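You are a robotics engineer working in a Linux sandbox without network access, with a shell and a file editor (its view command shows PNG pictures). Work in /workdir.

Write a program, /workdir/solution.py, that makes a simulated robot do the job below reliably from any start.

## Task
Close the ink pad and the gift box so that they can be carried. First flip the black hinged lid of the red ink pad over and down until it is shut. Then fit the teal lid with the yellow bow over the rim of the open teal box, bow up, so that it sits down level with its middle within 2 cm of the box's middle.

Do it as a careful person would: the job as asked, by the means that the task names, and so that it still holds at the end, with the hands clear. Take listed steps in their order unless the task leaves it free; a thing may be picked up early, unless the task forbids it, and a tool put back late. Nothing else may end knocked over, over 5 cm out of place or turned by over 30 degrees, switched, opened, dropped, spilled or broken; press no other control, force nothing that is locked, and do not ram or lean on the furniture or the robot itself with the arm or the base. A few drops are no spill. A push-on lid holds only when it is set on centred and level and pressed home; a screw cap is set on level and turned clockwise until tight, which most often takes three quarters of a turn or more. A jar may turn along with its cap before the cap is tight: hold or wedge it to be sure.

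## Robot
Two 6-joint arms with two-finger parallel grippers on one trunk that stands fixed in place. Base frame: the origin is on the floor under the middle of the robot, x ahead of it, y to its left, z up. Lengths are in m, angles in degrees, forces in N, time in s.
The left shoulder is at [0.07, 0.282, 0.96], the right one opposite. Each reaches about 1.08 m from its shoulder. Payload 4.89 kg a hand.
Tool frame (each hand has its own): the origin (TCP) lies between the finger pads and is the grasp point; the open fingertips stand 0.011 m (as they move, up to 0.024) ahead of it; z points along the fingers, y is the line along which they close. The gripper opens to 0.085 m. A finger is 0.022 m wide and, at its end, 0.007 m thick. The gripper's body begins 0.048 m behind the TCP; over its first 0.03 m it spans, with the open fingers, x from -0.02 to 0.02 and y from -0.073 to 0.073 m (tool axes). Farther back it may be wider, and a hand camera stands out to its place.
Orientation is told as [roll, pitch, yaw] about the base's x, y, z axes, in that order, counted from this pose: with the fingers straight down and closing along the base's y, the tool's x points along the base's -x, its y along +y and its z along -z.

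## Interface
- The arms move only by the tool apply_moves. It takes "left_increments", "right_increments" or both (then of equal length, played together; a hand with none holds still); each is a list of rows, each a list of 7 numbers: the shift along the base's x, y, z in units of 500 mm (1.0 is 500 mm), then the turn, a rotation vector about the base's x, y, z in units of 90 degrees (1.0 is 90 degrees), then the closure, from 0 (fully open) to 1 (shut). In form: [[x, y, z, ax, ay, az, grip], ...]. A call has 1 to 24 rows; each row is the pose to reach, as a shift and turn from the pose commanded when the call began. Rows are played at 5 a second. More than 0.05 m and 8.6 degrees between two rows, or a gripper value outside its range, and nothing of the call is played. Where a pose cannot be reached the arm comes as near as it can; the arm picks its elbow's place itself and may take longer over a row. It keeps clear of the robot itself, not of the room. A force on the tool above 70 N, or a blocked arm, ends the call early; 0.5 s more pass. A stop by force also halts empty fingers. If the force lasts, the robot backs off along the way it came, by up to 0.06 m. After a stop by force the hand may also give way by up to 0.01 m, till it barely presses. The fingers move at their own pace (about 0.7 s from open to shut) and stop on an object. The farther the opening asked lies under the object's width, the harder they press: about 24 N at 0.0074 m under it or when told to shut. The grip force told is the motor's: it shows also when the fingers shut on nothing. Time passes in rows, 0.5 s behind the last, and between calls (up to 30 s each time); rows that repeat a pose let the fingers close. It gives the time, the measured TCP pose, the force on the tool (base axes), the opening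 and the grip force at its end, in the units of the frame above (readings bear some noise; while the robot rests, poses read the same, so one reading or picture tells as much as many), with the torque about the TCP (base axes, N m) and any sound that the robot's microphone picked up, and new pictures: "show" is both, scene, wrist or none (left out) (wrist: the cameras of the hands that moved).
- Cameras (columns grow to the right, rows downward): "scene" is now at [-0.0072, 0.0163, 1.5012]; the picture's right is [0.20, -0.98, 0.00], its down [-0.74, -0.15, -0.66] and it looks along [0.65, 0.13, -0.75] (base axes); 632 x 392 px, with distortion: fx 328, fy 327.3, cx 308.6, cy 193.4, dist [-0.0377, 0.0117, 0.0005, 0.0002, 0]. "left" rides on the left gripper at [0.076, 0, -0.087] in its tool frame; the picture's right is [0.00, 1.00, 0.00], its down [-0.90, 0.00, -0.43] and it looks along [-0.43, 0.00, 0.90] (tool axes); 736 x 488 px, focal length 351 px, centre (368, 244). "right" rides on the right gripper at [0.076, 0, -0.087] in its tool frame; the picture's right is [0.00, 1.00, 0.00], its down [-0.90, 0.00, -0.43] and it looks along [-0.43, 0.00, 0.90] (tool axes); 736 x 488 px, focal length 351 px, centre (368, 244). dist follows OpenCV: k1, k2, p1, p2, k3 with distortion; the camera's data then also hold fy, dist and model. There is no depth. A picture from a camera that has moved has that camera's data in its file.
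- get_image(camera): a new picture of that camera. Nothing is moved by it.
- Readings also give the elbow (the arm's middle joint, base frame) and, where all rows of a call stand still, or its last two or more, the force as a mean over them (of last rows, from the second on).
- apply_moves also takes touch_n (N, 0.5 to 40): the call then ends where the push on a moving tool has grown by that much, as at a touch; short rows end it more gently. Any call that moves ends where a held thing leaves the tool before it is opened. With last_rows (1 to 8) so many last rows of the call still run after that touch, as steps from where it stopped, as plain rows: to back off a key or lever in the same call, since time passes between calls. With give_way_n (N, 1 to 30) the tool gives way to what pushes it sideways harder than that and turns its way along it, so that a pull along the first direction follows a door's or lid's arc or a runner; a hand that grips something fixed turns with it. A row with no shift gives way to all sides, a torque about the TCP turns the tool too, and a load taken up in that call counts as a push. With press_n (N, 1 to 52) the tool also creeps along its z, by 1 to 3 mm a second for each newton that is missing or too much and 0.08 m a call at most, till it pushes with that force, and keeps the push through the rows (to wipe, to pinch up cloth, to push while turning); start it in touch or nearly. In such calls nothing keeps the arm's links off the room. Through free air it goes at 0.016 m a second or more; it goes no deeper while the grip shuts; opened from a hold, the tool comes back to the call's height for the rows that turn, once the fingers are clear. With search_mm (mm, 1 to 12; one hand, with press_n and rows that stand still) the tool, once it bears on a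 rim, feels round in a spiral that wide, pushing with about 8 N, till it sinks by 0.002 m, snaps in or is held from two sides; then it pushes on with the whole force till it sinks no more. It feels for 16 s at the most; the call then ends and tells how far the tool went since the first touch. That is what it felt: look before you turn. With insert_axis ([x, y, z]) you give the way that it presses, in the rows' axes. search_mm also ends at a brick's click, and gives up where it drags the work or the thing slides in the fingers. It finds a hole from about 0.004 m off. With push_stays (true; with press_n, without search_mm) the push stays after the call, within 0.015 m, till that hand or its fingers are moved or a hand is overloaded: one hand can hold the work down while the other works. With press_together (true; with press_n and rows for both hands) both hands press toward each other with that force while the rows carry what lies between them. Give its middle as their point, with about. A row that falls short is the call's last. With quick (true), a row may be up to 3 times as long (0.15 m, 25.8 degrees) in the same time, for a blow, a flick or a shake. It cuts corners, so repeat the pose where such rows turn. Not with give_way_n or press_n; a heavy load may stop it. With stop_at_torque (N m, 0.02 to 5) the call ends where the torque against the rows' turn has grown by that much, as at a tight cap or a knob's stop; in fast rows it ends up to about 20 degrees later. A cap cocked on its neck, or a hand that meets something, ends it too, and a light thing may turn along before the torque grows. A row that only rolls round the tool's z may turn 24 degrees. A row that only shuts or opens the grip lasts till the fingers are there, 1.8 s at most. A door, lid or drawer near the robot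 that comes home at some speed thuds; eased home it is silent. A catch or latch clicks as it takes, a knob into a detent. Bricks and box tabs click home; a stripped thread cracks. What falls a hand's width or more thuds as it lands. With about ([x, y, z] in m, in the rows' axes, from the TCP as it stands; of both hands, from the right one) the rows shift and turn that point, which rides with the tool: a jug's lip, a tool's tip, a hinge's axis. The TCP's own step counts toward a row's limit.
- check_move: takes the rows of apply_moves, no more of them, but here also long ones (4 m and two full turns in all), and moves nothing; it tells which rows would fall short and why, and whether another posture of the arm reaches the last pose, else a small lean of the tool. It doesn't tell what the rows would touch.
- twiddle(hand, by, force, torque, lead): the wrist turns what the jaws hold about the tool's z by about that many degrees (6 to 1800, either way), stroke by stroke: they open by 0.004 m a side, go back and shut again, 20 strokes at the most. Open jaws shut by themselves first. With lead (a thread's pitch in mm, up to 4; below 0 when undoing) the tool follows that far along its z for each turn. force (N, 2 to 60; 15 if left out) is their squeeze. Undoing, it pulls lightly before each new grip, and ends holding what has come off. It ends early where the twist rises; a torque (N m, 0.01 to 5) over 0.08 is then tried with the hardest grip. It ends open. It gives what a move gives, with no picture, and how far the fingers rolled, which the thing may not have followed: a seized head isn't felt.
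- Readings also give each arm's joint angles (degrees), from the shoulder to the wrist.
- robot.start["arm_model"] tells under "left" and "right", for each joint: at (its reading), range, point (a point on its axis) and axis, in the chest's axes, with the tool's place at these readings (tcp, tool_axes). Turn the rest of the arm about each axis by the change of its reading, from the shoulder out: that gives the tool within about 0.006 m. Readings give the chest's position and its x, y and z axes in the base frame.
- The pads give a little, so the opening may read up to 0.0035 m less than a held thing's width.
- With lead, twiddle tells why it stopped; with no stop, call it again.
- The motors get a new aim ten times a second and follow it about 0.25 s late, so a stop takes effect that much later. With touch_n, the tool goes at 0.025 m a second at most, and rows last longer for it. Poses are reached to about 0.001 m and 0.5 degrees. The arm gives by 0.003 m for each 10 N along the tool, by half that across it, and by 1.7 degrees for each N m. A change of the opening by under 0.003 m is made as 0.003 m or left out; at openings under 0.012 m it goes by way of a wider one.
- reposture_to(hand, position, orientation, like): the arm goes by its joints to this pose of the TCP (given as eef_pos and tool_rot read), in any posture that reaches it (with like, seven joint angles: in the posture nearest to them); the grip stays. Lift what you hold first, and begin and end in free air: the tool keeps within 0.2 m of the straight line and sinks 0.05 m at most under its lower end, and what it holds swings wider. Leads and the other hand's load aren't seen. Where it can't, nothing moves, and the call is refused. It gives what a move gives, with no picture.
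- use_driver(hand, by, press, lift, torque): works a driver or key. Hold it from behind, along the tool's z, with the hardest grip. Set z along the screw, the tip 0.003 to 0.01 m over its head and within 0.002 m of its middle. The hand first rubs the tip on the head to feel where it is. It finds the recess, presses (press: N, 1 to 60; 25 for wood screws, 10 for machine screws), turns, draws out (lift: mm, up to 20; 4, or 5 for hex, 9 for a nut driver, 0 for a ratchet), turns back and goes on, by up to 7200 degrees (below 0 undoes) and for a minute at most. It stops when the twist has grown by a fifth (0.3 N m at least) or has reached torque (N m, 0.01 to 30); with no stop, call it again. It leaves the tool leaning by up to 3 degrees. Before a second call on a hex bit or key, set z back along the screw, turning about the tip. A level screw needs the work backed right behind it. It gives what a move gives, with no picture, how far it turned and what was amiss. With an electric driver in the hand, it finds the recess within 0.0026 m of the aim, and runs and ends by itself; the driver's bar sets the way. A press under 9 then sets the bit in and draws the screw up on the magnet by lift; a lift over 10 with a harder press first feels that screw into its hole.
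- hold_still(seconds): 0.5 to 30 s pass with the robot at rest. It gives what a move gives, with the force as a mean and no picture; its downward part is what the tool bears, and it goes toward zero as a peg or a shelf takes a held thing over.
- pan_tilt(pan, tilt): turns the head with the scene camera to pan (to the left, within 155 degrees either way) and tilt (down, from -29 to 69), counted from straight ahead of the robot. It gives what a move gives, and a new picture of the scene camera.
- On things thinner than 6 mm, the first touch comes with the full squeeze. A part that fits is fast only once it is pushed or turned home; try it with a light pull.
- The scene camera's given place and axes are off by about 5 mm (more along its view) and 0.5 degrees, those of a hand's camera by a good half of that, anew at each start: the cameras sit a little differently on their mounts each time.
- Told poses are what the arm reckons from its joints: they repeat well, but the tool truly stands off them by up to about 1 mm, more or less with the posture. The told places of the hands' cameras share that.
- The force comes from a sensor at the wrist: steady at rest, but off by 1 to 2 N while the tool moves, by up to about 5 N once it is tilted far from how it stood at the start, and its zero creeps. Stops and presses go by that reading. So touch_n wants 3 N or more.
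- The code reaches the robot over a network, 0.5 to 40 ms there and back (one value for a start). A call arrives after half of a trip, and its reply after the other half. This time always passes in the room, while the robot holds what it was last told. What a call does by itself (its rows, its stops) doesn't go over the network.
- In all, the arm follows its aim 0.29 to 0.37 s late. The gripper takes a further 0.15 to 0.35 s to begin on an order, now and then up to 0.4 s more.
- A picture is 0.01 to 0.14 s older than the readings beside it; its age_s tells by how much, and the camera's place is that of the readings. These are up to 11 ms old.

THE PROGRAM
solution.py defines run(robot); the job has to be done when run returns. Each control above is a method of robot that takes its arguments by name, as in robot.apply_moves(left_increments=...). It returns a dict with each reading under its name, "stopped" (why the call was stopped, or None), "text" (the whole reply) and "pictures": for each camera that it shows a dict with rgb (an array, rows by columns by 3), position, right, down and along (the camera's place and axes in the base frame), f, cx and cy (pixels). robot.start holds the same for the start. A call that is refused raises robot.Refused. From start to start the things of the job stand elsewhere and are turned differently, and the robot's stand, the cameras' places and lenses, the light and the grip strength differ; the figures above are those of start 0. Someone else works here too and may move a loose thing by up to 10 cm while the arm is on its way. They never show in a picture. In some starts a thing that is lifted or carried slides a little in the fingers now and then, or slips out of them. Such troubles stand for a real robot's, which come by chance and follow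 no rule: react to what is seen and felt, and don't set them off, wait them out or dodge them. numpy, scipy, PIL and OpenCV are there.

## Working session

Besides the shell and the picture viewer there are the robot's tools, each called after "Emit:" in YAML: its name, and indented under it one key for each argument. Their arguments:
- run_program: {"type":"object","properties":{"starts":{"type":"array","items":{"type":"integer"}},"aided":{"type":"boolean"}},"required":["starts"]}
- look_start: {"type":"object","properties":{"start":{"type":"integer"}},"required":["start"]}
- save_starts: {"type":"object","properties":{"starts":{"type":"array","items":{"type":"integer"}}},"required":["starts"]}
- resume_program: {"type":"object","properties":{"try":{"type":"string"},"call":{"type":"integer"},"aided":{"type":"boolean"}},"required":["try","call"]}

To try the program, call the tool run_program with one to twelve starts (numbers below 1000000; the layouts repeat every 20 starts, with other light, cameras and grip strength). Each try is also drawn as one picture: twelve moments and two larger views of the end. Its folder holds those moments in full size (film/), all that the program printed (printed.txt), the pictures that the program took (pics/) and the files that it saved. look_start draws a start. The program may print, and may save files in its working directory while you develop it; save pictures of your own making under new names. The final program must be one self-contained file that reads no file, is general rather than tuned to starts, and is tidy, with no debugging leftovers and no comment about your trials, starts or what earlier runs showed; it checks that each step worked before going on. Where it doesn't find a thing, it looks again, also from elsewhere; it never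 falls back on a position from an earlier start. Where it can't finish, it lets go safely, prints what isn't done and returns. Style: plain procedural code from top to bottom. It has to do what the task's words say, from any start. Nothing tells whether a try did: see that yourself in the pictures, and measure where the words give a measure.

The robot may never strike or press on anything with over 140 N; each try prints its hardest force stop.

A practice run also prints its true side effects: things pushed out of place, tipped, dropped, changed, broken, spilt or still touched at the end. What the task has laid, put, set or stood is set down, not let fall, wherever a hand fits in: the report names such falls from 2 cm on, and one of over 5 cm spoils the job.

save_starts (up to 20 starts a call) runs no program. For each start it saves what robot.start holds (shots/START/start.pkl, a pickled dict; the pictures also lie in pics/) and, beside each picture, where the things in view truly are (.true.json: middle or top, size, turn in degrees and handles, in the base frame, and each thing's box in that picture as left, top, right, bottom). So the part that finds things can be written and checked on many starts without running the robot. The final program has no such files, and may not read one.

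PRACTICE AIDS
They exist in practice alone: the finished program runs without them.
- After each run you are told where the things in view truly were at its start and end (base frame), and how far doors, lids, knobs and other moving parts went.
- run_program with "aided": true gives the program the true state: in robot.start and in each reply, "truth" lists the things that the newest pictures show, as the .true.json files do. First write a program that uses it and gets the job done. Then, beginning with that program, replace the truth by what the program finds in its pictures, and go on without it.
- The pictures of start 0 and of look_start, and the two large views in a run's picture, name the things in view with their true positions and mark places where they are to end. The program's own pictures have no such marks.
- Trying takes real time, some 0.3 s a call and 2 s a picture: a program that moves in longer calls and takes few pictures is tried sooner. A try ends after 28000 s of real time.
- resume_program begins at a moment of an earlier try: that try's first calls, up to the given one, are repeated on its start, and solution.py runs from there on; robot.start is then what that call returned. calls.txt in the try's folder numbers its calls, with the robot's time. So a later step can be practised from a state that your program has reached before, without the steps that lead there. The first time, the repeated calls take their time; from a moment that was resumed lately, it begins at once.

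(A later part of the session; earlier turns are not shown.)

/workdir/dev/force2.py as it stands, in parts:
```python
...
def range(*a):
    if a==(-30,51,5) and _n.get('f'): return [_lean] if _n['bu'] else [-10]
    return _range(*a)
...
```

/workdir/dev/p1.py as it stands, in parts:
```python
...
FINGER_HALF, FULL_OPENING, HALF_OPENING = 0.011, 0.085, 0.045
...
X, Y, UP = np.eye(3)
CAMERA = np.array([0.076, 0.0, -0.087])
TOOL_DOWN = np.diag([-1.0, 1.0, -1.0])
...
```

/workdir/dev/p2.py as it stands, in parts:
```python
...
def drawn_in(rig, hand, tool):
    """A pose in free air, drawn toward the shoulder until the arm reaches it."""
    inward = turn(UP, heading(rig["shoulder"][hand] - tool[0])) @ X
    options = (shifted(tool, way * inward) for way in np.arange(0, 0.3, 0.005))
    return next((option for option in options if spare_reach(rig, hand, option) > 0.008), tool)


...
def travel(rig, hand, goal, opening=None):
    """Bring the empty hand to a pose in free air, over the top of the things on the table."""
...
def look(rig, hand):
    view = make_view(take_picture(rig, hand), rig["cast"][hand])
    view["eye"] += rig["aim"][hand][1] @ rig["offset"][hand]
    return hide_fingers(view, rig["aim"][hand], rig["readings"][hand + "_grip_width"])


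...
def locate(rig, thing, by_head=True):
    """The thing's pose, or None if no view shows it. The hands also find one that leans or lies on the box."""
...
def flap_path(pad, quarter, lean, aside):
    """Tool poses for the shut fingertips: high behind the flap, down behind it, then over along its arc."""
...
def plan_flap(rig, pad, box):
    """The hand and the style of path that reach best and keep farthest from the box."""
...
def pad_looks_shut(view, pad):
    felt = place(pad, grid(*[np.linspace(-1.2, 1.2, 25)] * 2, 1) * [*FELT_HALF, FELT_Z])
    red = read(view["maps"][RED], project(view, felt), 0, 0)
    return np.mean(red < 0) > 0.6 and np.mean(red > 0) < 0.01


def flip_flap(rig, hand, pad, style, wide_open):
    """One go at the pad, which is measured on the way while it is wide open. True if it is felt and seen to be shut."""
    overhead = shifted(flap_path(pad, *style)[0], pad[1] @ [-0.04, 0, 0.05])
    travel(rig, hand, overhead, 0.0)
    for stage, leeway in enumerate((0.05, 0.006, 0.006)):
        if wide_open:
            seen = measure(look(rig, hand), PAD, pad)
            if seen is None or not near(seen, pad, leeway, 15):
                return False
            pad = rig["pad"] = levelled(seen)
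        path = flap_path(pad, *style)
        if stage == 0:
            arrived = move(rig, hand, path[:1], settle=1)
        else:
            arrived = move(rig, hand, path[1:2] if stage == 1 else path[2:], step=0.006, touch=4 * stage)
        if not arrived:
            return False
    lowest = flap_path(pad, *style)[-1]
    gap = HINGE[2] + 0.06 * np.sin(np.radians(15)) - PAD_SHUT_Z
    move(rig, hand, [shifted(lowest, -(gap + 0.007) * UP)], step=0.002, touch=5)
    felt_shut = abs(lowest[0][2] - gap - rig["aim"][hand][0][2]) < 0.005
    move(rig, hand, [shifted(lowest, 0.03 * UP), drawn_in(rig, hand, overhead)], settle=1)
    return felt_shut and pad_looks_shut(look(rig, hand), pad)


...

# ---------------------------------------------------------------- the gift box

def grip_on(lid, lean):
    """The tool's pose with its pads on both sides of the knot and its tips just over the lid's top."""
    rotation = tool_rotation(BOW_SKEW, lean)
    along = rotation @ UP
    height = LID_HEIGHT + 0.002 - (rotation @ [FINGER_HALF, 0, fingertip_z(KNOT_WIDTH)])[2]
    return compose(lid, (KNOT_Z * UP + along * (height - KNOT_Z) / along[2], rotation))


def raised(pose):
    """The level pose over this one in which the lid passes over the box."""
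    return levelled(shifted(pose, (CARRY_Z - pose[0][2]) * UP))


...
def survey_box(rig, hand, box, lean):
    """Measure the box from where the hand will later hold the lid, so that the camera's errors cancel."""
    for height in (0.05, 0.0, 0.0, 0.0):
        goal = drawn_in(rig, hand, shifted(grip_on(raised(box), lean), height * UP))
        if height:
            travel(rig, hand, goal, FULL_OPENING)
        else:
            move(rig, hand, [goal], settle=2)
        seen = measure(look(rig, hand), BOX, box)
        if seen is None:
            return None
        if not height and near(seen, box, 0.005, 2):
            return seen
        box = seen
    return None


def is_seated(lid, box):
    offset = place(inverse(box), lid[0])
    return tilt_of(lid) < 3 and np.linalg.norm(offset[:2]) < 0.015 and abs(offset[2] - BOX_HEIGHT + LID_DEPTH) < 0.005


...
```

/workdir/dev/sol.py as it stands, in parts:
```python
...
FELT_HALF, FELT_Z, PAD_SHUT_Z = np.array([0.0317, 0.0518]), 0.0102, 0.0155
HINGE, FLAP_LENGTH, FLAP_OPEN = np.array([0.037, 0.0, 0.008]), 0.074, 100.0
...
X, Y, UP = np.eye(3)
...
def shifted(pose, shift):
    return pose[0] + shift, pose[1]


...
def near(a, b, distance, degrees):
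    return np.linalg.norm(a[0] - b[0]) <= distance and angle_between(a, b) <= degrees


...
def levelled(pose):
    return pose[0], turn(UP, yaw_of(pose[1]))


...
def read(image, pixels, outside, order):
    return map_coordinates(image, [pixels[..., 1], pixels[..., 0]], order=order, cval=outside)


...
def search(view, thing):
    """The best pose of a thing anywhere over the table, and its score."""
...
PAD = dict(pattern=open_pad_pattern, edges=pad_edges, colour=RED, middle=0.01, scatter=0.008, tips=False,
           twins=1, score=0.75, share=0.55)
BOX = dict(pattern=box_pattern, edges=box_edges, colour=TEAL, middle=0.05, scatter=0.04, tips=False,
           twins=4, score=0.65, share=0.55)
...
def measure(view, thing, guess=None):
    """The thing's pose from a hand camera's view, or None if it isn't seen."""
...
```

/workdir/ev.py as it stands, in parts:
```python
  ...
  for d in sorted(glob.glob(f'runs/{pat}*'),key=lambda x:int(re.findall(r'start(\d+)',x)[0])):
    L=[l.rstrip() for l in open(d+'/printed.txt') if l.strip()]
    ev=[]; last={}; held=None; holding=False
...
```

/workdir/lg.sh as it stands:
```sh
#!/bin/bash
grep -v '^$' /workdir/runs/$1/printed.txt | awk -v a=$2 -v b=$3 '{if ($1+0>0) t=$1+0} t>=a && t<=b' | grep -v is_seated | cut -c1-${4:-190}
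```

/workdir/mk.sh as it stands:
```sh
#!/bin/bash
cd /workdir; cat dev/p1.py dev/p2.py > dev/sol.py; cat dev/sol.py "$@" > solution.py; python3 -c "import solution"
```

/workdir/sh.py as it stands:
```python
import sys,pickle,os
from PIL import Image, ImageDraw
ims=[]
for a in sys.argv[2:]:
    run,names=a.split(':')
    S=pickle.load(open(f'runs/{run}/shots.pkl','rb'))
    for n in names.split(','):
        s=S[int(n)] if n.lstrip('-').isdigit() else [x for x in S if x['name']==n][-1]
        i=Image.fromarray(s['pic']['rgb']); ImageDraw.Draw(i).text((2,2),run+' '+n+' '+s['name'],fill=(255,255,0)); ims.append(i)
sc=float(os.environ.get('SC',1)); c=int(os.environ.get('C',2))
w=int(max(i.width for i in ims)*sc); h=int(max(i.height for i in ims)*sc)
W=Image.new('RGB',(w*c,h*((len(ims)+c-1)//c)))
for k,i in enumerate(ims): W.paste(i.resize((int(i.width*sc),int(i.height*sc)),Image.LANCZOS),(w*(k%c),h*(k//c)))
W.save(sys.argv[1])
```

Emit:
run_program:
  starts: [221,230,234,238,239]
  aided: true

```text
start 221: the program ran to its end; ended at 246 s after 135 calls; force stops 0; side effects: none; picture: runs/022_start221/film.png
truly, at the start (base frame, m): ink pad lid middle [0.848, 0.14, 0.803], turned to 100.3 degrees (shut 0.0, open 180.0); box lid middle [0.731, -0.306, 0.786], turned -79.0 degrees; gift box middle [0.736, -0.099, 0.808], turned -10.0 degrees; ink pad middle [0.802, 0.14, 0.766], turned -90.0 degrees; craft glue bottle middle [0.928, 0.235, 0.772], turned -20.0 degrees; craft glue nozzle middle [0.943, 0.278, 0.772], turned -20.0 degrees; gift envelope middle [1.0, 0.3, 0.76], turned -91.0 degrees; quilled triangle middle [0.971, 0.443, 0.762], turned -90.0 degrees; orange envelope end middle [0.999, 0.226, 0.761], turned to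 -0.6 degrees (shut 0.0, open 70.0); orange envelope end middle [1.001, 0.374, 0.76], turned to 0.1 degrees (shut 0.0, open 70.0); orange envelope flap middle [0.999, 0.216, 0.76], turned to -0.0 degrees (shut 0.0, open 178.0)
truly, at the end (base frame, m): ink pad lid middle [0.8, 0.14, 0.773], turned to -0.0 degrees (shut 0.0, open 180.0); box lid middle [0.734, -0.101, 0.857], turned -9.0 degrees; gift box middle [0.734, -0.1, 0.808], turned -9.0 degrees
truly, parts that move: ink pad lid turns from 0 (shut) to 180 (open) degrees: 100.3 at the start, -0 to 100.3 on the way, -0 at the end; orange envelope end turns from 0 (shut) to 70 (open) degrees: -0.6 at the start, -0.6 to -0.6 on the way, -0.6 at the end; orange envelope end turns from 0 (shut) to 70 (open) degrees: 0.1 at the start, 0.1 to 0.1 on the way, 0.1 at the end; orange envelope flap turns from 0 (shut) to 178 (open) degrees: -0 at the start, -0 to -0 on the way, -0 at the end; green envelope end turns from 0 (shut) to 70 (open) degrees: 0.1 at the start, 0.1 to 0.1 on the way, 0.1 at the end; green envelope end turns from 0 (shut) to 70 (open) degrees: -0.6 at the start, -0.6 to -0.6 on the way, -0.6 at the end; green envelope end turns from 0 (shut) to 70 (open) degrees: 0.1 at the start, 0.1 to 0.1 on the way, 0.1 at the end; orange envelope end turns from 0 (shut) to 70 (open) degrees: -0.6 at the start, -0.6 to -0.6 on the way, -0.6 at the end

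start 230: the program ran to its end; ended at 196 s after 101 calls; force stops 0; side effects: none; picture: runs/022_start230/film.png
truly, at the start (base frame, m): ink pad lid middle [0.898, 0.24, 0.803], turned to 100.3 degrees (shut 0.0, open 180.0); box lid middle [0.848, -0.148, 0.786], turned 133.0 degrees; gift box middle [0.896, 0.07, 0.808], turned 120.0 degrees; ink pad middle [0.852, 0.24, 0.766], turned -90.0 degrees; green envelope end middle [0.996, -0.179, 0.76], turned to 0.1 degrees (shut 0.0, open 70.0)
truly, at the end (base frame, m): ink pad lid middle [0.888, 0.241, 0.804], turned to 69.9 degrees (shut 0.0, open 180.0); box lid middle [0.848, -0.148, 0.786], turned 133.0 degrees; gift box middle [0.896, 0.07, 0.808], turned 120.0 degrees
truly, parts that move: ink pad lid turns from 0 (shut) to 180 (open) degrees: 100.3 at the start, 66.3 to 100.3 on the way, 69.9 at the end; green envelope end turns from 0 (shut) to 70 (open) degrees: 0.1 at the start, 0.1 to 0.1 on the way, 0.1 at the end; green envelope end turns from 0 (shut) to 70 (open) degrees: 0.1 at the start, 0.1 to 0.1 on the way, 0.1 at the end; green envelope end turns from 0 (shut) to 70 (open) degrees: -0.6 at the start, -0.6 to -0.6 on the way, -0.6 at the end; orange envelope end turns from 0 (shut) to 70 (open) degrees: -0.6 at the start, -0.6 to -0.6 on the way, -0.6 at the end; orange envelope end turns from 0 (shut) to 70 (open) degrees: 0.1 at the start, 0.1 to 0.1 on the way, 0.1 at the end; orange envelope end turns from 0 (shut) to 70 (open) degrees: -0.6 at the start, -0.6 to -0.6 on the way, -0.6 at the end; orange envelope flap turns from 0 (shut) to 178 (open) degrees: -0 at the start, -0 to -0 on the way, -0 at the end

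start 234: the program ran to its end; ended at 281 s after 149 calls; force stops 0; side effects: none; picture: runs/022_start234/film.png
truly, at the start (base frame, m): ink pad lid middle [0.848, 0.14, 0.803], turned to 100.3 degrees (shut 0.0, open 180.0); box lid middle [0.788, -0.325, 0.786], turned -72.0 degrees; gift box middle [0.694, -0.072, 0.808], turned -15.0 degrees; ink pad middle [0.802, 0.14, 0.766], turned -90.0 degrees
truly, at the end (base frame, m): ink pad lid middle [0.8, 0.14, 0.773], turned to -0.0 degrees (shut 0.0, open 180.0); box lid middle [0.693, -0.072, 0.857], turned -14.0 degrees; gift box middle [0.694, -0.072, 0.808], turned -15.0 degrees
truly, parts that move: ink pad lid turns from 0 (shut) to 180 (open) degrees: 100.3 at the start, -0 to 100.3 on the way, -0 at the end; green envelope end turns from 0 (shut) to 70 (open) degrees: 0.1 at the start, 0.1 to 0.1 on the way, 0.1 at the end; green envelope end turns from 0 (shut) to 70 (open) degrees: -0.6 at the start, -0.6 to -0.6 on the way, -0.6 at the end; green envelope end turns from 0 (shut) to 70 (open) degrees: 0.1 at the start, 0.1 to 0.1 on the way, 0.1 at the end; orange envelope end turns from 0 (shut) to 70 (open) degrees: -0.6 at the start, -0.6 to -0.6 on the way, -0.6 at the end; orange envelope end turns from 0 (shut) to 70 (open) degrees: 0.1 at the start, 0.1 to 0.1 on the way, 0.1 at the end; orange envelope flap turns from 0 (shut) to 178 (open) degrees: -0 at the start, -0 to -0 on the way, -0 at the end; orange envelope end turns from 0 (shut) to 70 (open) degrees: -0.6 at the start, -0.6 to -0.6 on the way, -0.6 at the end

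start 238: the program ran to its end; ended at 236 s after 125 calls; force stops 0; side effects: none; picture: runs/022_start238/film.png
truly, at the start (base frame, m): ink pad lid middle [0.848, 0.24, 0.803], turned to 100.3 degrees (shut 0.0, open 180.0); box lid middle [0.78, -0.224, 0.786], turned 41.0 degrees; gift box middle [0.729, -0.015, 0.808], turned 9.0 degrees; ink pad middle [0.802, 0.24, 0.766], turned -90.0 degrees; craft glue bottle middle [0.928, 0.335, 0.772], turned -20.0 degrees; craft glue nozzle middle [0.944, 0.378, 0.772], turned -20.0 degrees; gift envelope middle [1.0, 0.4, 0.76], turned -91.0 degrees; quilled triangle middle [0.971, 0.543, 0.762], turned -90.0 degrees; orange envelope end middle [0.999, 0.326, 0.761], turned to -0.6 degrees (shut 0.0, open 70.0); orange envelope end middle [1.001, 0.474, 0.76], turned to 0.1 degrees (shut 0.0, open 70.0); quilled coil middle [1.048, 0.424, 0.762], turned -90.0 degrees
truly, at the end (base frame, m): ink pad lid middle [0.8, 0.24, 0.773], turned to -0.0 degrees (shut 0.0, open 180.0); box lid middle [0.729, -0.016, 0.857], turned 10.0 degrees; gift box middle [0.729, -0.015, 0.808], turned 9.0 degrees
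truly, parts that move: ink pad lid turns from 0 (shut) to 180 (open) degrees: 100.3 at the start, -0 to 100.3 on the way, -0 at the end; orange envelope end turns from 0 (shut) to 70 (open) degrees: -0.6 at the start, -0.6 to -0.6 on the way, -0.6 at the end; orange envelope end turns from 0 (shut) to 70 (open) degrees: 0.1 at the start, 0.1 to 0.1 on the way, 0.1 at the end; green envelope end turns from 0 (shut) to 70 (open) degrees: 0.1 at the start, 0.1 to 0.1 on the way, 0.1 at the end; green envelope end turns from 0 (shut) to 70 (open) degrees: -0.6 at the start, -0.6 to -0.6 on the way, -0.6 at the end; green envelope end turns from 0 (shut) to 70 (open) degrees: 0.1 at the start, 0.1 to 0.1 on the way, 0.1 at the end; orange envelope end turns from 0 (shut) to 70 (open) degrees: -0.6 at the start, -0.6 to -0.6 on the way, -0.6 at the end; orange envelope flap turns from 0 (shut) to 178 (open) degrees: -0 at the start, -0 to -0 on the way, -0 at the end

start 239: the program ran to its end; ended at 171 s after 82 calls; force stops 0; side effects: none; picture: runs/022_start239/film.png
truly, at the start (base frame, m): ink pad lid middle [0.848, 0.19, 0.803], turned to 100.3 degrees (shut 0.0, open 180.0); box lid middle [0.685, -0.149, 0.786], turned 89.0 degrees; gift box middle [0.874, -0.055, 0.808], turned 17.0 degrees; ink pad middle [0.802, 0.19, 0.766], turned -90.0 degrees
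truly, at the end (base frame, m): ink pad lid middle [0.82, 0.19, 0.802], turned to 56.2 degrees (shut 0.0, open 180.0); box lid middle [0.685, -0.149, 0.786], turned 89.0 degrees; gift box middle [0.874, -0.055, 0.808], turned 17.0 degrees
truly, parts that move: ink pad lid turns from 0 (shut) to 180 (open) degrees: 100.3 at the start, 56.2 to 100.3 on the way, 56.2 at the end; green envelope end turns from 0 (shut) to 70 (open) degrees: 0.1 at the start, 0.1 to 0.1 on the way, 0.1 at the end; green envelope end turns from 0 (shut) to 70 (open) degrees: -0.6 at the start, -0.6 to -0.6 on the way, -0.6 at the end; green envelope end turns from 0 (shut) to 70 (open) degrees: 0.1 at the start, 0.1 to 0.1 on the way, 0.1 at the end; orange envelope end turns from 0 (shut) to 70 (open) degrees: -0.6 at the start, -0.6 to -0.6 on the way, -0.6 at the end; orange envelope end turns from 0 (shut) to 70 (open) degrees: 0.1 at the start, 0.1 to 0.1 on the way, 0.1 at the end; orange envelope end turns from 0 (shut) to 70 (open) degrees: -0.6 at the start, -0.6 to -0.6 on the way, -0.6 at the end; orange envelope flap turns from 0 (shut) to 178 (open) degrees: -0 at the start, -0 to -0 on the way, -0 at the end
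```

```bash
cd /workdir; N=900 python3 ev.py 022; grep -H "TRUE ink pad lid\|flip_flap" runs/022*/printed.txt | sed 's/printed.txt//' | cut -c6-110
```

```text
022_start221 Done: th 44.2:flip_flap -> False 105.3:touch 143.4:box lid->([0.806, -0.274, 0.786], -78.0, 0) 160.5:seat_lid -> (False 173.2:touch 173.2:set_lid_aside 210.4:slide[40. -0. -7. 11. 58.  4.] 223.2:touch 235.3:touch
022_start230 Not done 45.9:flip_flap -> False 81.3:flip_flap -> False 119.3:touch 119.3:flip_flap -> False 140.4:ink pad->([0.861, 0.24, 0.766], -89.0, 0) 154.8:flip_flap -> False 189.7:flip_flap -> False
022_start234 Done: th 48.7:flip_flap -> False 110.5:touch 161.5:seat_lid -> (False 174.4:touch 174.4:set_lid_aside 212.1:slide[ 27.   0. -16.   8.  40.   4.] 214.1:SLIPOUT[0.7594, -0.3129, 0.908] 214.1:box lid->([0.757, -0.313, 0.786], -42.0, 0) 214.1:lid_in_hand -> (None 258.1:slide[ 3. -1. -2.  2.  6.  1.] 269.5:touch
022_start238 Done: th 46.9:flip_flap -> False 106.5:touch 158.6:seat_lid -> (False 171.5:touch 171.5:set_lid_aside 209.0:slide[36. -0. -5.  9. 53.  4.] 224.6:touch
022_start239 Not done 46.4:flip_flap -> False 77.3:flip_flap -> False 103.1:flip_flap -> False 133.7:flip_flap -> False 164.2:flip_flap -> False
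022_start221/:  5.8 pic 0 right  TRUE ink pad lid ([0.848, 0.14, 0.803], 100.3, None) TRUE box lid ([0.73
022_start221/: 44.2 flip_flap -> False 
022_start221/: 52.9 pic 12 scene  TRUE ink pad lid ([0.8, 0.14, 0.773], -0.0, None)
022_start221/:107.4 flip_flap -> True 
022_start230/:  6.4 pic 0 right  TRUE ink pad lid ([0.898, 0.24, 0.803], 100.3, None) TRUE box lid ([0.84
022_start230/: 45.9 flip_flap -> False 
022_start230/: 54.6 pic 13 scene  TRUE ink pad lid ([0.877, 0.24, 0.804], 66.3, None)
022_start230/: 81.3 flip_flap -> False 
022_start230/:119.3 flip_flap -> False 
022_start230/:127.8 pic 29 scene  TRUE ink pad lid ([0.888, 0.241, 0.804], 69.9, None)
022_start230/:154.8 flip_flap -> False 
022_start230/:189.7 flip_flap -> False 
022_start234/:  6.5 pic 0 right  TRUE ink pad lid ([0.848, 0.14, 0.803], 100.3, None) TRUE box lid ([0.78
022_start234/: 48.7 flip_flap -> False 
022_start234/: 57.5 pic 13 scene  TRUE ink pad lid ([0.8, 0.14, 0.773], -0.0, None)
022_start234/:112.7 flip_flap -> True 
022_start238/:  6.3 pic 0 right  TRUE ink pad lid ([0.848, 0.24, 0.803], 100.3, None) TRUE box lid ([0.78
022_start238/: 46.9 flip_flap -> False 
022_start238/: 55.0 pic 13 scene  TRUE ink pad lid ([0.8, 0.24, 0.773], -0.0, None)
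022_start238/:108.5 flip_flap -> True 
022_start239/:  6.5 pic 0 right  TRUE ink pad lid ([0.848, 0.19, 0.803], 100.3, None) TRUE box lid ([0.68
022_start239/: 46.4 flip_flap -> False 
022_start239/: 54.8 pic 13 scene  TRUE ink pad lid ([0.82, 0.19, 0.802], 56.2, None)
022_start239/: 77.3 flip_flap -> False 
022_start239/:103.1 flip_flap -> False 
022_start239/:133.7 flip_flap -> False 
022_start239/:164.2 flip_flap -> False 
```

```bash
cd /workdir && ./lg.sh 022_start239 30 80 150 | grep "PAD"; python3 - <<'E'
s=open('dev/p2.py').read()
a=s.index("def flip_flap("); b=s.index("# ---------------------------------------------------------------- the gift box")
s=s[:a]+'''def over_pad(pad, style):
    return shifted(flap_path(pad, *style)[0], pad[1] @ [-0.04, 0, 0.05])


def reach_behind_flap(rig, hand, pad, style, measured):
    """Bring the fingertips down behind the flap, measuring the pad on the way if need be. Gives its pose, or None."""
    travel(rig, hand, over_pad(pad, style), 0.0)
    for stage, leeway in enumerate((0.05, 0.006, 0.006)):
        seen = pad if measured else measure(look(rig, hand), PAD, pad)
        if seen is None or not near(seen, pad, leeway, 15):
            return None
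        pad = levelled(seen)
        high, low = flap_path(pad, *style)[:2]
        if stage == 0 and not move(rig, hand, [high], settle=1):
            return None
        if stage == 1 and not move(rig, hand, [low], step=0.006, touch=4):
            return None
    return pad


def flip_flap(rig, hand, pad, style):
    """Lead the flap over and press it down. True if it is felt and seen to be shut."""
    arc = flap_path(pad, *style)[2:]
    if not move(rig, hand, arc, step=0.006, touch=8):
        return False
    lowest = arc[-1]
    gap = HINGE[2] + 0.06 * np.sin(np.radians(15)) - PAD_SHUT_Z
    move(rig, hand, [shifted(lowest, -(gap + 0.007) * UP)], step=0.002, touch=5)
    felt_shut = abs(lowest[0][2] - gap - rig["aim"][hand][0][2]) < 0.005
    move(rig, hand, [shifted(lowest, 0.03 * UP), drawn_in(rig, hand, over_pad(pad, style))], settle=1)
    return felt_shut and pad_looks_shut(look(rig, hand), pad)


def shut_pad(rig):
    """A flap that is part way over hides the felt's edges, so a second go uses the pose measured for the first."""
    for attempt in range(5):
        seen = locate(rig, PAD, by_head=attempt != 2)
        measured = rig["pad"] is not None and (seen is None or near(seen, rig["pad"], 0.03, 20))
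        pad = rig["pad"] if measured else seen
        if pad is None:
            print("The open ink pad is nowhere to be seen.")
            return False
        box, score = search(rig["scene"], BOX)
        hand, style = plan_flap(rig, pad, box if score > BOX["score"] else None)
        pad = reach_behind_flap(rig, hand, pad, style, measured)
        if pad is not None:
            rig["pad"] = pad
            if flip_flap(rig, hand, pad, style):
                return True
        print("The ink pad is not shut yet; looking again.")
    return False


'''+s[b:]
open('dev/p2.py','w').write(s)
E
cat > dev/force3.py <<'E'

# ---- development: stop the sweep half way
_rs=np.random.default_rng(); _n={}
_mv=move
def move(rig,hand,goals,*a,**k):
    if k.get('touch')==8 and k.get('step')==0.006 and not _n.get('flap'):
        _n['flap']=1; _mv(rig,hand,goals[:int(_rs.integers(3,7))],*a,**k); return False
    return _mv(rig,hand,goals,*a,**k)
E
./mk.sh dev/shim.py dev/force3.py
```

```text
 38.6 measure PAD -> <798.8 190.2 761.1|-0.2 0.1 -0.2> ((1,56),(1,56))
 40.0 measure PAD -> <798.9 190.2 758.3|0.0 -0.3 -0.1> ((0.863,51),(0.852,54))
 43.1 measure PAD -> <798.7 190.1 758.6|-0.2 0.2 -0.3> ((0.97,66),(0.97,66))
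 61.9 search PAD -> (None,0) 
 61.9 measure PAD -> None 
 64.2 search PAD -> (<797.4 184.0 760.0|0.0 0.0 -178.6>,0.594) 
 64.2 measure PAD -> None 
 67.2 search PAD -> (<793.9 185.5 760.0|0.0 0.0 179.8>,0.791) 
 67.2 measure PAD -> <796.0 186.8 761.0|-0.0 -0.0 180.0> ((0.909,33))
 77.3 search PAD -> (<775.4 189.1 760.0|0.0 0.0 -0.8>,0.471) 
 77.3 measure PAD -> None 
```

Emit:
run_program:
  starts: [230,239,325,231]
  aided: true

```text
start 230: the program ran to its end; ended at 117 s after 61 calls; force stops 0; side effects: none; picture: runs/023_start230/film.png
truly, at the start (base frame, m): ink pad lid middle [0.898, 0.24, 0.803], turned to 100.3 degrees (shut 0.0, open 180.0); box lid middle [0.848, -0.148, 0.786], turned 133.0 degrees; gift box middle [0.896, 0.07, 0.808], turned 120.0 degrees; ink pad middle [0.852, 0.24, 0.766], turned -90.0 degrees; green envelope end middle [0.996, -0.179, 0.76], turned to 0.1 degrees (shut 0.0, open 70.0)
truly, at the end (base frame, m): ink pad lid middle [0.85, 0.24, 0.773], turned to -0.0 degrees (shut 0.0, open 180.0); box lid middle [0.896, 0.071, 0.857], turned 121.0 degrees; gift box middle [0.896, 0.07, 0.808], turned 120.0 degrees
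truly, parts that move: ink pad lid turns from 0 (shut) to 180 (open) degrees: 100.3 at the start, -0 to 100.3 on the way, -0 at the end; green envelope end turns from 0 (shut) to 70 (open) degrees: 0.1 at the start, 0.1 to 0.1 on the way, 0.1 at the end; orange envelope end turns from 0 (shut) to 70 (open) degrees: -0.6 at the start, -0.6 to -0.6 on the way, -0.6 at the end; orange envelope end turns from 0 (shut) to 70 (open) degrees: 0.1 at the start, 0.1 to 0.1 on the way, 0.1 at the end; orange envelope end turns from 0 (shut) to 70 (open) degrees: -0.6 at the start, -0.6 to -0.6 on the way, -0.6 at the end; orange envelope flap turns from 0 (shut) to 178 (open) degrees: -0 at the start, -0 to -0 on the way, -0 at the end; green envelope end turns from 0 (shut) to 70 (open) degrees: 0.1 at the start, 0.1 to 0.1 on the way, 0.1 at the end; green envelope end turns from 0 (shut) to 70 (open) degrees: -0.6 at the start, -0.6 to -0.6 on the way, -0.6 at the end

start 239: the program ran to its end; ended at 149 s after 79 calls; force stops 0; side effects: none; picture: runs/023_start239/film.png
truly, at the start (base frame, m): ink pad lid middle [0.848, 0.19, 0.803], turned to 100.3 degrees (shut 0.0, open 180.0); box lid middle [0.685, -0.149, 0.786], turned 89.0 degrees; gift box middle [0.874, -0.055, 0.808], turned 17.0 degrees; ink pad middle [0.802, 0.19, 0.766], turned -90.0 degrees
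truly, at the end (base frame, m): ink pad lid middle [0.8, 0.19, 0.773], turned to -0.0 degrees (shut 0.0, open 180.0); box lid middle [0.873, -0.056, 0.857], turned 16.0 degrees; gift box middle [0.874, -0.056, 0.808], turned 17.0 degrees
truly, parts that move: ink pad lid turns from 0 (shut) to 180 (open) degrees: 100.3 at the start, -0 to 100.3 on the way, -0 at the end; orange envelope end turns from 0 (shut) to 70 (open) degrees: -0.6 at the start, -0.6 to -0.6 on the way, -0.6 at the end; orange envelope end turns from 0 (shut) to 70 (open) degrees: 0.1 at the start, 0.1 to 0.1 on the way, 0.1 at the end; orange envelope flap turns from 0 (shut) to 178 (open) degrees: -0 at the start, -0 to -0 on the way, -0 at the end; orange envelope end turns from 0 (shut) to 70 (open) degrees: -0.6 at the start, -0.6 to -0.6 on the way, -0.6 at the end; green envelope end turns from 0 (shut) to 70 (open) degrees: 0.1 at the start, 0.1 to 0.1 on the way, 0.1 at the end; green envelope end turns from 0 (shut) to 70 (open) degrees: -0.6 at the start, -0.6 to -0.6 on the way, -0.6 at the end; green envelope end turns from 0 (shut) to 70 (open) degrees: 0.1 at the start, 0.1 to 0.1 on the way, 0.1 at the end

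start 325: the program ran to its end; ended at 182 s after 91 calls; force stops 0; side effects: none; picture: runs/023_start325/film.png
truly, at the start (base frame, m): ink pad lid middle [0.848, 0.19, 0.803], turned to 100.3 degrees (shut 0.0, open 180.0); box lid middle [0.769, -0.242, 0.786], turned -23.0 degrees; gift box middle [0.987, 0.15, 0.808], turned 82.0 degrees; ink pad middle [0.802, 0.19, 0.766], turned -90.0 degrees
truly, at the end (base frame, m): ink pad lid middle [0.8, 0.19, 0.773], turned to -0.0 degrees (shut 0.0, open 180.0); box lid middle [1.075, 0.113, 0.857], turned -4.0 degrees; gift box middle [1.075, 0.113, 0.808], turned 86.0 degrees
truly, parts that move: ink pad lid turns from 0 (shut) to 180 (open) degrees: 100.3 at the start, -0 to 100.3 on the way, -0 at the end; orange envelope end turns from 0 (shut) to 70 (open) degrees: -0.6 at the start, -0.6 to -0.6 on the way, -0.6 at the end; orange envelope end turns from 0 (shut) to 70 (open) degrees: 0.1 at the start, 0.1 to 0.1 on the way, 0.1 at the end; orange envelope flap turns from 0 (shut) to 178 (open) degrees: -0 at the start, -0 to -0 on the way, -0 at the end; orange envelope end turns from 0 (shut) to 70 (open) degrees: -0.6 at the start, -0.6 to -0.6 on the way, -0.6 at the end; green envelope end turns from 0 (shut) to 70 (open) degrees: 0.1 at the start, 0.1 to 0.1 on the way, 0.1 at the end; green envelope end turns from 0 (shut) to 70 (open) degrees: -0.6 at the start, -0.6 to -0.6 on the way, -0.6 at the end; green envelope end turns from 0 (shut) to 70 (open) degrees: 0.1 at the start, -0.6 to 0.1 on the way, -0.6 at the end

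start 231: the program ran to its end; ended at 112 s after 59 calls; force stops 0; side effects: none; picture: runs/023_start231/film.png
truly, at the start (base frame, m): ink pad lid middle [0.898, 0.19, 0.803], turned to 100.3 degrees (shut 0.0, open 180.0); box lid middle [0.84, -0.253, 0.786], turned -136.0 degrees; gift box middle [0.838, 0.015, 0.808], turned 50.0 degrees; ink pad middle [0.852, 0.19, 0.766], turned -90.0 degrees
truly, at the end (base frame, m): ink pad lid middle [0.85, 0.19, 0.773], turned to -0.0 degrees (shut 0.0, open 180.0); box lid middle [0.838, 0.014, 0.857], turned -130.0 degrees; gift box middle [0.838, 0.014, 0.808], turned 50.0 degrees
truly, parts that move: ink pad lid turns from 0 (shut) to 180 (open) degrees: 100.3 at the start, -0 to 100.3 on the way, -0 at the end; orange envelope end turns from 0 (shut) to 70 (open) degrees: -0.6 at the start, -0.6 to -0.6 on the way, -0.6 at the end; orange envelope end turns from 0 (shut) to 70 (open) degrees: 0.1 at the start, 0.1 to 0.1 on the way, 0.1 at the end; orange envelope flap turns from 0 (shut) to 178 (open) degrees: -0 at the start, -0 to -0 on the way, -0 at the end; orange envelope end turns from 0 (shut) to 70 (open) degrees: -0.6 at the start, -0.6 to -0.6 on the way, -0.6 at the end; green envelope end turns from 0 (shut) to 70 (open) degrees: 0.1 at the start, 0.1 to 0.1 on the way, 0.1 at the end; green envelope end turns from 0 (shut) to 70 (open) degrees: 0.1 at the start, 0.1 to 0.1 on the way, 0.1 at the end; green envelope end turns from 0 (shut) to 70 (open) degrees: -0.6 at the start, -0.6 to -0.6 on the way, -0.6 at the end
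```

```bash
cd /workdir; N=900 python3 ev.py 023; grep -H "scene  TRUE ink pad lid\|flip_flap\|search PAD" runs/023*/printed.txt | sed 's/printed.txt//' | cut -c6-110
```

```text
023_start230 Done: th 30.2:flip_flap -> False 58.7:touch 105.3:touch
023_start231 Done: th 28.9:flip_flap -> False 54.2:touch
023_start239 Done: th 30.6:flip_flap -> False 91.6:touch 137.7:touch
023_start325 Done: th 22.8:gift box->([1.042, 0.127, 0.808], 86.0, 0) 25.8:gift box->([1.075, 0.114, 0.808], 86.0, 0) 29.8:flip_flap -> False 89.5:touch 106.8:survey_box -> None 157.1:slide[ 4. -0. -2.  2.  8.  2.] 158.8:slide[-2. -0. -2.  3.  1.  2.]
023_start230/: 15.9 search PAD -> (<837.7 248.2 760.0|0.0 0.0 -1.5>,0.971) 
023_start230/: 30.2 flip_flap -> False 
023_start230/: 38.8 pic 8 scene  TRUE ink pad lid ([0.871, 0.24, 0.802], 56.8, None)
023_start230/: 38.8 search PAD -> (<833.8 248.9 760.0|0.0 0.0 -0.0>,0.728) 
023_start230/: 40.3 search PAD -> (<833.1 244.5 760.0|0.0 0.0 2.1>,0.746) 
023_start230/: 42.0 search PAD -> (<840.4 252.1 760.0|0.0 0.0 -0.4>,0.783) 
023_start230/: 60.8 flip_flap -> True 
023_start231/: 15.8 search PAD -> (<845.2 188.8 760.0|0.0 0.0 -0.0>,0.97) 
023_start231/: 28.9 flip_flap -> False 
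023_start231/: 37.4 pic 8 scene  TRUE ink pad lid ([0.877, 0.19, 0.804], 66.8, None)
023_start231/: 37.4 search PAD -> (<844.7 188.6 760.0|0.0 0.0 1.7>,0.836) 
023_start231/: 56.2 flip_flap -> True 
023_start239/: 16.2 search PAD -> (<788.3 186.7 760.0|0.0 0.0 -0.1>,0.986) 
023_start239/: 30.6 flip_flap -> False 
023_start239/: 39.0 pic 8 scene  TRUE ink pad lid ([0.815, 0.19, 0.798], 46.0, None)
023_start239/: 39.0 search PAD -> (<786.4 187.6 760.0|0.0 0.0 -0.1>,0.62) 
023_start239/: 40.4 search PAD -> (<790.6 185.2 760.0|0.0 0.0 -1.0>,0.654) 
023_start239/: 42.2 search PAD -> (<789.8 189.1 760.0|0.0 0.0 -1.2>,0.608) 
023_start239/: 46.4 search PAD -> (None,0) 
023_start239/: 48.7 search PAD -> (<799.1 184.1 760.0|0.0 0.0 -179.0>,0.468) 
023_start239/: 51.7 search PAD -> (<798.2 186.2 760.0|0.0 0.0 179.8>,0.5) 
023_start239/: 53.7 search PAD -> (<763.1 186.8 760.0|0.0 0.0 1.2>,0.373) 
023_start239/: 62.6 search PAD -> (<762.6 193.5 760.0|0.0 0.0 -0.1>,0.333) 
023_start239/: 65.0 search PAD -> (<796.9 191.3 760.0|0.0 0.0 179.4>,0.491) 
023_start239/: 68.0 search PAD -> (<794.1 191.7 760.0|0.0 0.0 171.5>,0.499) 
023_start239/: 70.0 search PAD -> (<764.0 187.2 760.0|0.0 0.0 6.0>,0.414) 
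023_start239/: 93.6 flip_flap -> True 
023_start325/: 15.4 search PAD -> (<797.3 195.5 760.0|0.0 0.0 0.1>,1) 
023_start325/: 29.8 flip_flap -> False 
023_start325/: 38.0 pic 8 scene  TRUE ink pad lid ([0.81, 0.19, 0.794], 36.2, None)
023_start325/: 38.0 search PAD -> (<795.7 194.4 760.0|0.0 0.0 -179.7>,0.414) 
023_start325/: 39.4 search PAD -> (<792.9 196.4 760.0|0.0 0.0 -167.8>,0.411) 
023_start325/: 41.1 search PAD -> (<792.8 192.7 760.0|0.0 0.0 178.9>,0.403) 
023_start325/: 45.3 search PAD -> (None,0) 
023_start325/: 47.5 search PAD -> (<781.5 192.7 760.0|0.0 0.0 -10.9>,0.375) 
023_start325/: 50.5 search PAD -> (<764.0 192.5 760.0|0.0 0.0 0.8>,0.316) 
023_start325/: 52.4 search PAD -> (<766.1 186.8 760.0|0.0 0.0 2.9>,0.278) 
023_start325/: 61.2 search PAD -> (<755.9 193.0 760.0|0.0 0.0 0.0>,0.167) 
023_start325/: 63.5 search PAD -> (<764.7 190.5 760.0|0.0 0.0 0.1>,0.402) 
023_start325/: 66.5 search PAD -> (<798.5 190.7 760.0|0.0 0.0 178.0>,0.359) 
023_start325/: 68.4 search PAD -> (<767.0 185.4 760.0|0.0 0.0 0.7>,0.265) 
023_start325/: 91.5 flip_flap -> True 
```

```bash
cd /workdir && ./lg.sh 023_start325 92 200 150 | grep -v " pic [0-9]* [a-z]* $"; SC=0.7 C=3 python3 sh.py /tmp/a.png "023_start325:106.8,157.1,158.8"
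```

```text
 99.6 search LID -> (<772.0 -237.8 760.0|0.0 0.0 -21.8>,0.981) 
101.0 search BOX -> (<1077.7 126.2 760.0|0.0 0.0 91.0>,0.981) 
101.0 plan_grip -> (left,50,<772.0 -237.8 760.0|0.0 0.0 -21.8>,<1077.7 126.2 760.0|0.0 0.0 1.0>) 
106.8 search BOX -> (<1112.0 134.5 760.0|0.0 0.0 -171.2>,0.644) 
106.8 measure BOX -> None ((0.106,66),(0.315,73))
106.8 survey_box -> None 
116.7 search LID -> (<772.5 -242.8 760.0|0.0 0.0 -23.0>,0.973) 
116.7 measure LID -> <768.6 -242.8 760.3|0.3 -0.2 -22.8> ((0.933,75))
125.0 search BOX -> (<1074.0 113.0 760.0|0.0 0.0 -4.7>,0.91) 
125.0 measure BOX -> <1075.7 113.2 758.8|0.0 -0.0 -4.2> ((0.925,40))
129.3 plan_grip -> (left,50,<768.6 -242.8 760.3|0.3 -0.2 -22.8>,<1075.7 113.2 758.8|0.0 -0.0 -4.2>) 
134.7 measure BOX -> <1076.1 113.9 758.9|0.0 -0.0 -4.1> ((0.447,76),(0.973,74))
136.4 measure BOX -> <1076.2 113.8 759.0|0.0 -0.0 -4.1> ((0.842,101),(0.851,101))
136.4 survey_box -> <1076.2 113.8 759.0|0.0 -0.0 -4.1> 
141.1 measure LID -> <770.4 -242.7 758.9|0.1 0.1 -22.7> ((0.902,82),(0.904,83))
141.1 plan_grip -> (left,50,<770.4 -242.7 758.9|0.0 0.0 -22.7>,<1076.2 113.8 759.0|0.0 -0.0 -4.1>) 
144.1 measure LID -> <770.5 -242.8 758.5|0.0 0.1 -22.9> ((0.9,150),(0.9,150))
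144.1 close_in_on_lid left -> (<770.5 -242.8 758.5|0.0 0.1 -22.9>,50) 
148.9 pic 29 left  TRUE box lid ([0.769, -0.241, 0.786], -22.0, 0)
148.9 measure LID -> <771.2 -241.7 758.4|-0.2 -0.5 -22.8> ((0.426,136),(0.898,196))
148.9 lid_in_hand -> (<32.7 1.2 48.5|9.4 48.8 12.0>,.) 
148.9 take_lid -> <32.7 1.2 48.5|9.4 48.8 12.0> 
151.3 pic 30 left  TRUE box lid ([0.769, -0.242, 0.914], -22.0, 2)
151.3 measure LID -> <770.9 -242.7 886.8|-1.3 1.2 -22.4> ((0.706,136),(0.8,195))
151.3 lid_in_hand -> (<32.8 0.1 48.5|10.3 50.6 11.8>,.) 
157.1 pic 31 left  TRUE box lid ([1.047, 0.115, 0.914], -4.0, 7)
157.1 measure LID -> <1046.0 115.2 884.8|-0.9 7.9 -3.6> ((0.422,90),(0.965,141))
157.1 lid_in_hand -> (<37.3 -0.1 46.5|12.7 58.4 13.6>,.) 
158.8 pic 32 left  TRUE box lid ([1.028, 0.116, 0.915], -5.0, 4)
158.8 measure LID -> <1029.0 116.8 889.3|-0.8 1.6 -4.9> ((0.84,125),(1,79))
158.8 lid_in_hand -> (<35.8 -0.3 44.5|15.5 59.8 15.9>,.) 
158.8 box_under_lid -> <1076.2 113.8 759.0|0.0 -0.0 -4.1> ((0.985,66))
161.0 pic 33 left  TRUE box lid ([1.068, 0.119, 0.901], -4.0, 5)
161.0 measure LID -> <1071.9 117.6 875.3|-4.1 -3.8 -3.8> ((0.661,121),(0.988,80))
161.0 lid_in_hand -> (<36.8 0.1 43.9|15.2 60.3 15.8>,.) 
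168.3 pic 34 left  TRUE box lid ([1.075, 0.113, 0.856], -4.0, 0) TRUE gift box ([1.075, 0.113, 0.808], 86.0, 0)
168.3 measure LID -> <1077.7 113.3 828.0|0.1 -0.2 -3.8> ((0.406,101),(0.955,88))
168.3 lid_in_hand -> (<37.6 -0.8 45.6|15.5 61.0 16.0>,.) 
168.3 seat_lid -> (True,<37.6 -0.8 45.6|15.5 61.0 16.0>) 
173.2 pic 35 left  TRUE box lid ([1.075, 0.113, 0.857], -4.0, 0)
173.2 measure LID -> <1076.4 113.0 829.5|0.0 0.0 -4.0> ((0.886,132),(0.887,133))
Done: the ink pad is shut and the lid sits level on the gift box.
```

View /tmp/a.png

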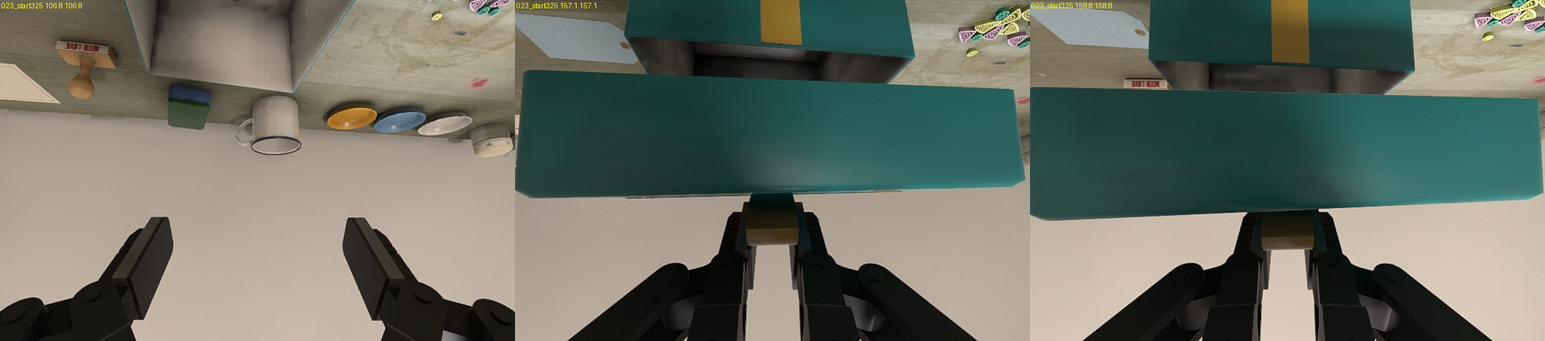

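```bash
cd /workdir && python3 - <<'E'
s=open('dev/p2.py').read()
old=s[s.index("    for height in (0.05, 0.0, 0.0, 0.0):"):s.index("def is_seated")]
new='''    for back in (0.07, 0.0, 0.0, 0.0):
        tool = grip_on(raised(box), lean)
        goal = drawn_in(rig, hand, shifted(tool, -back * tool[1] @ CAMERA_AXIS))
        if back:
            travel(rig, hand, goal, FULL_OPENING)
        else:
            move(rig, hand, [goal], settle=2)
        seen = measure(look(rig, hand), BOX, box)
        if seen is None:
            return None
        if not back and near(seen, box, 0.005, 2):
            return seen
        box = seen
    return None


'''
s=s.replace(old,new)
s=s.replace('near(seen, rig["pad"], 0.03, 20)','near(seen, rig["pad"], 0.03, 180)')
open('dev/p2.py','w').write(s)
s=open('dev/p1.py').read()
s=s.replace("CAMERA = np.array([0.076, 0.0, -0.087])","CAMERA, CAMERA_AXIS = np.array([0.076, 0.0, -0.087]), np.array([-0.43, 0.0, 0.9])")
open('dev/p1.py','w').write(s)
E
./mk.sh dev/shim.py
```

```text
(no output)
```

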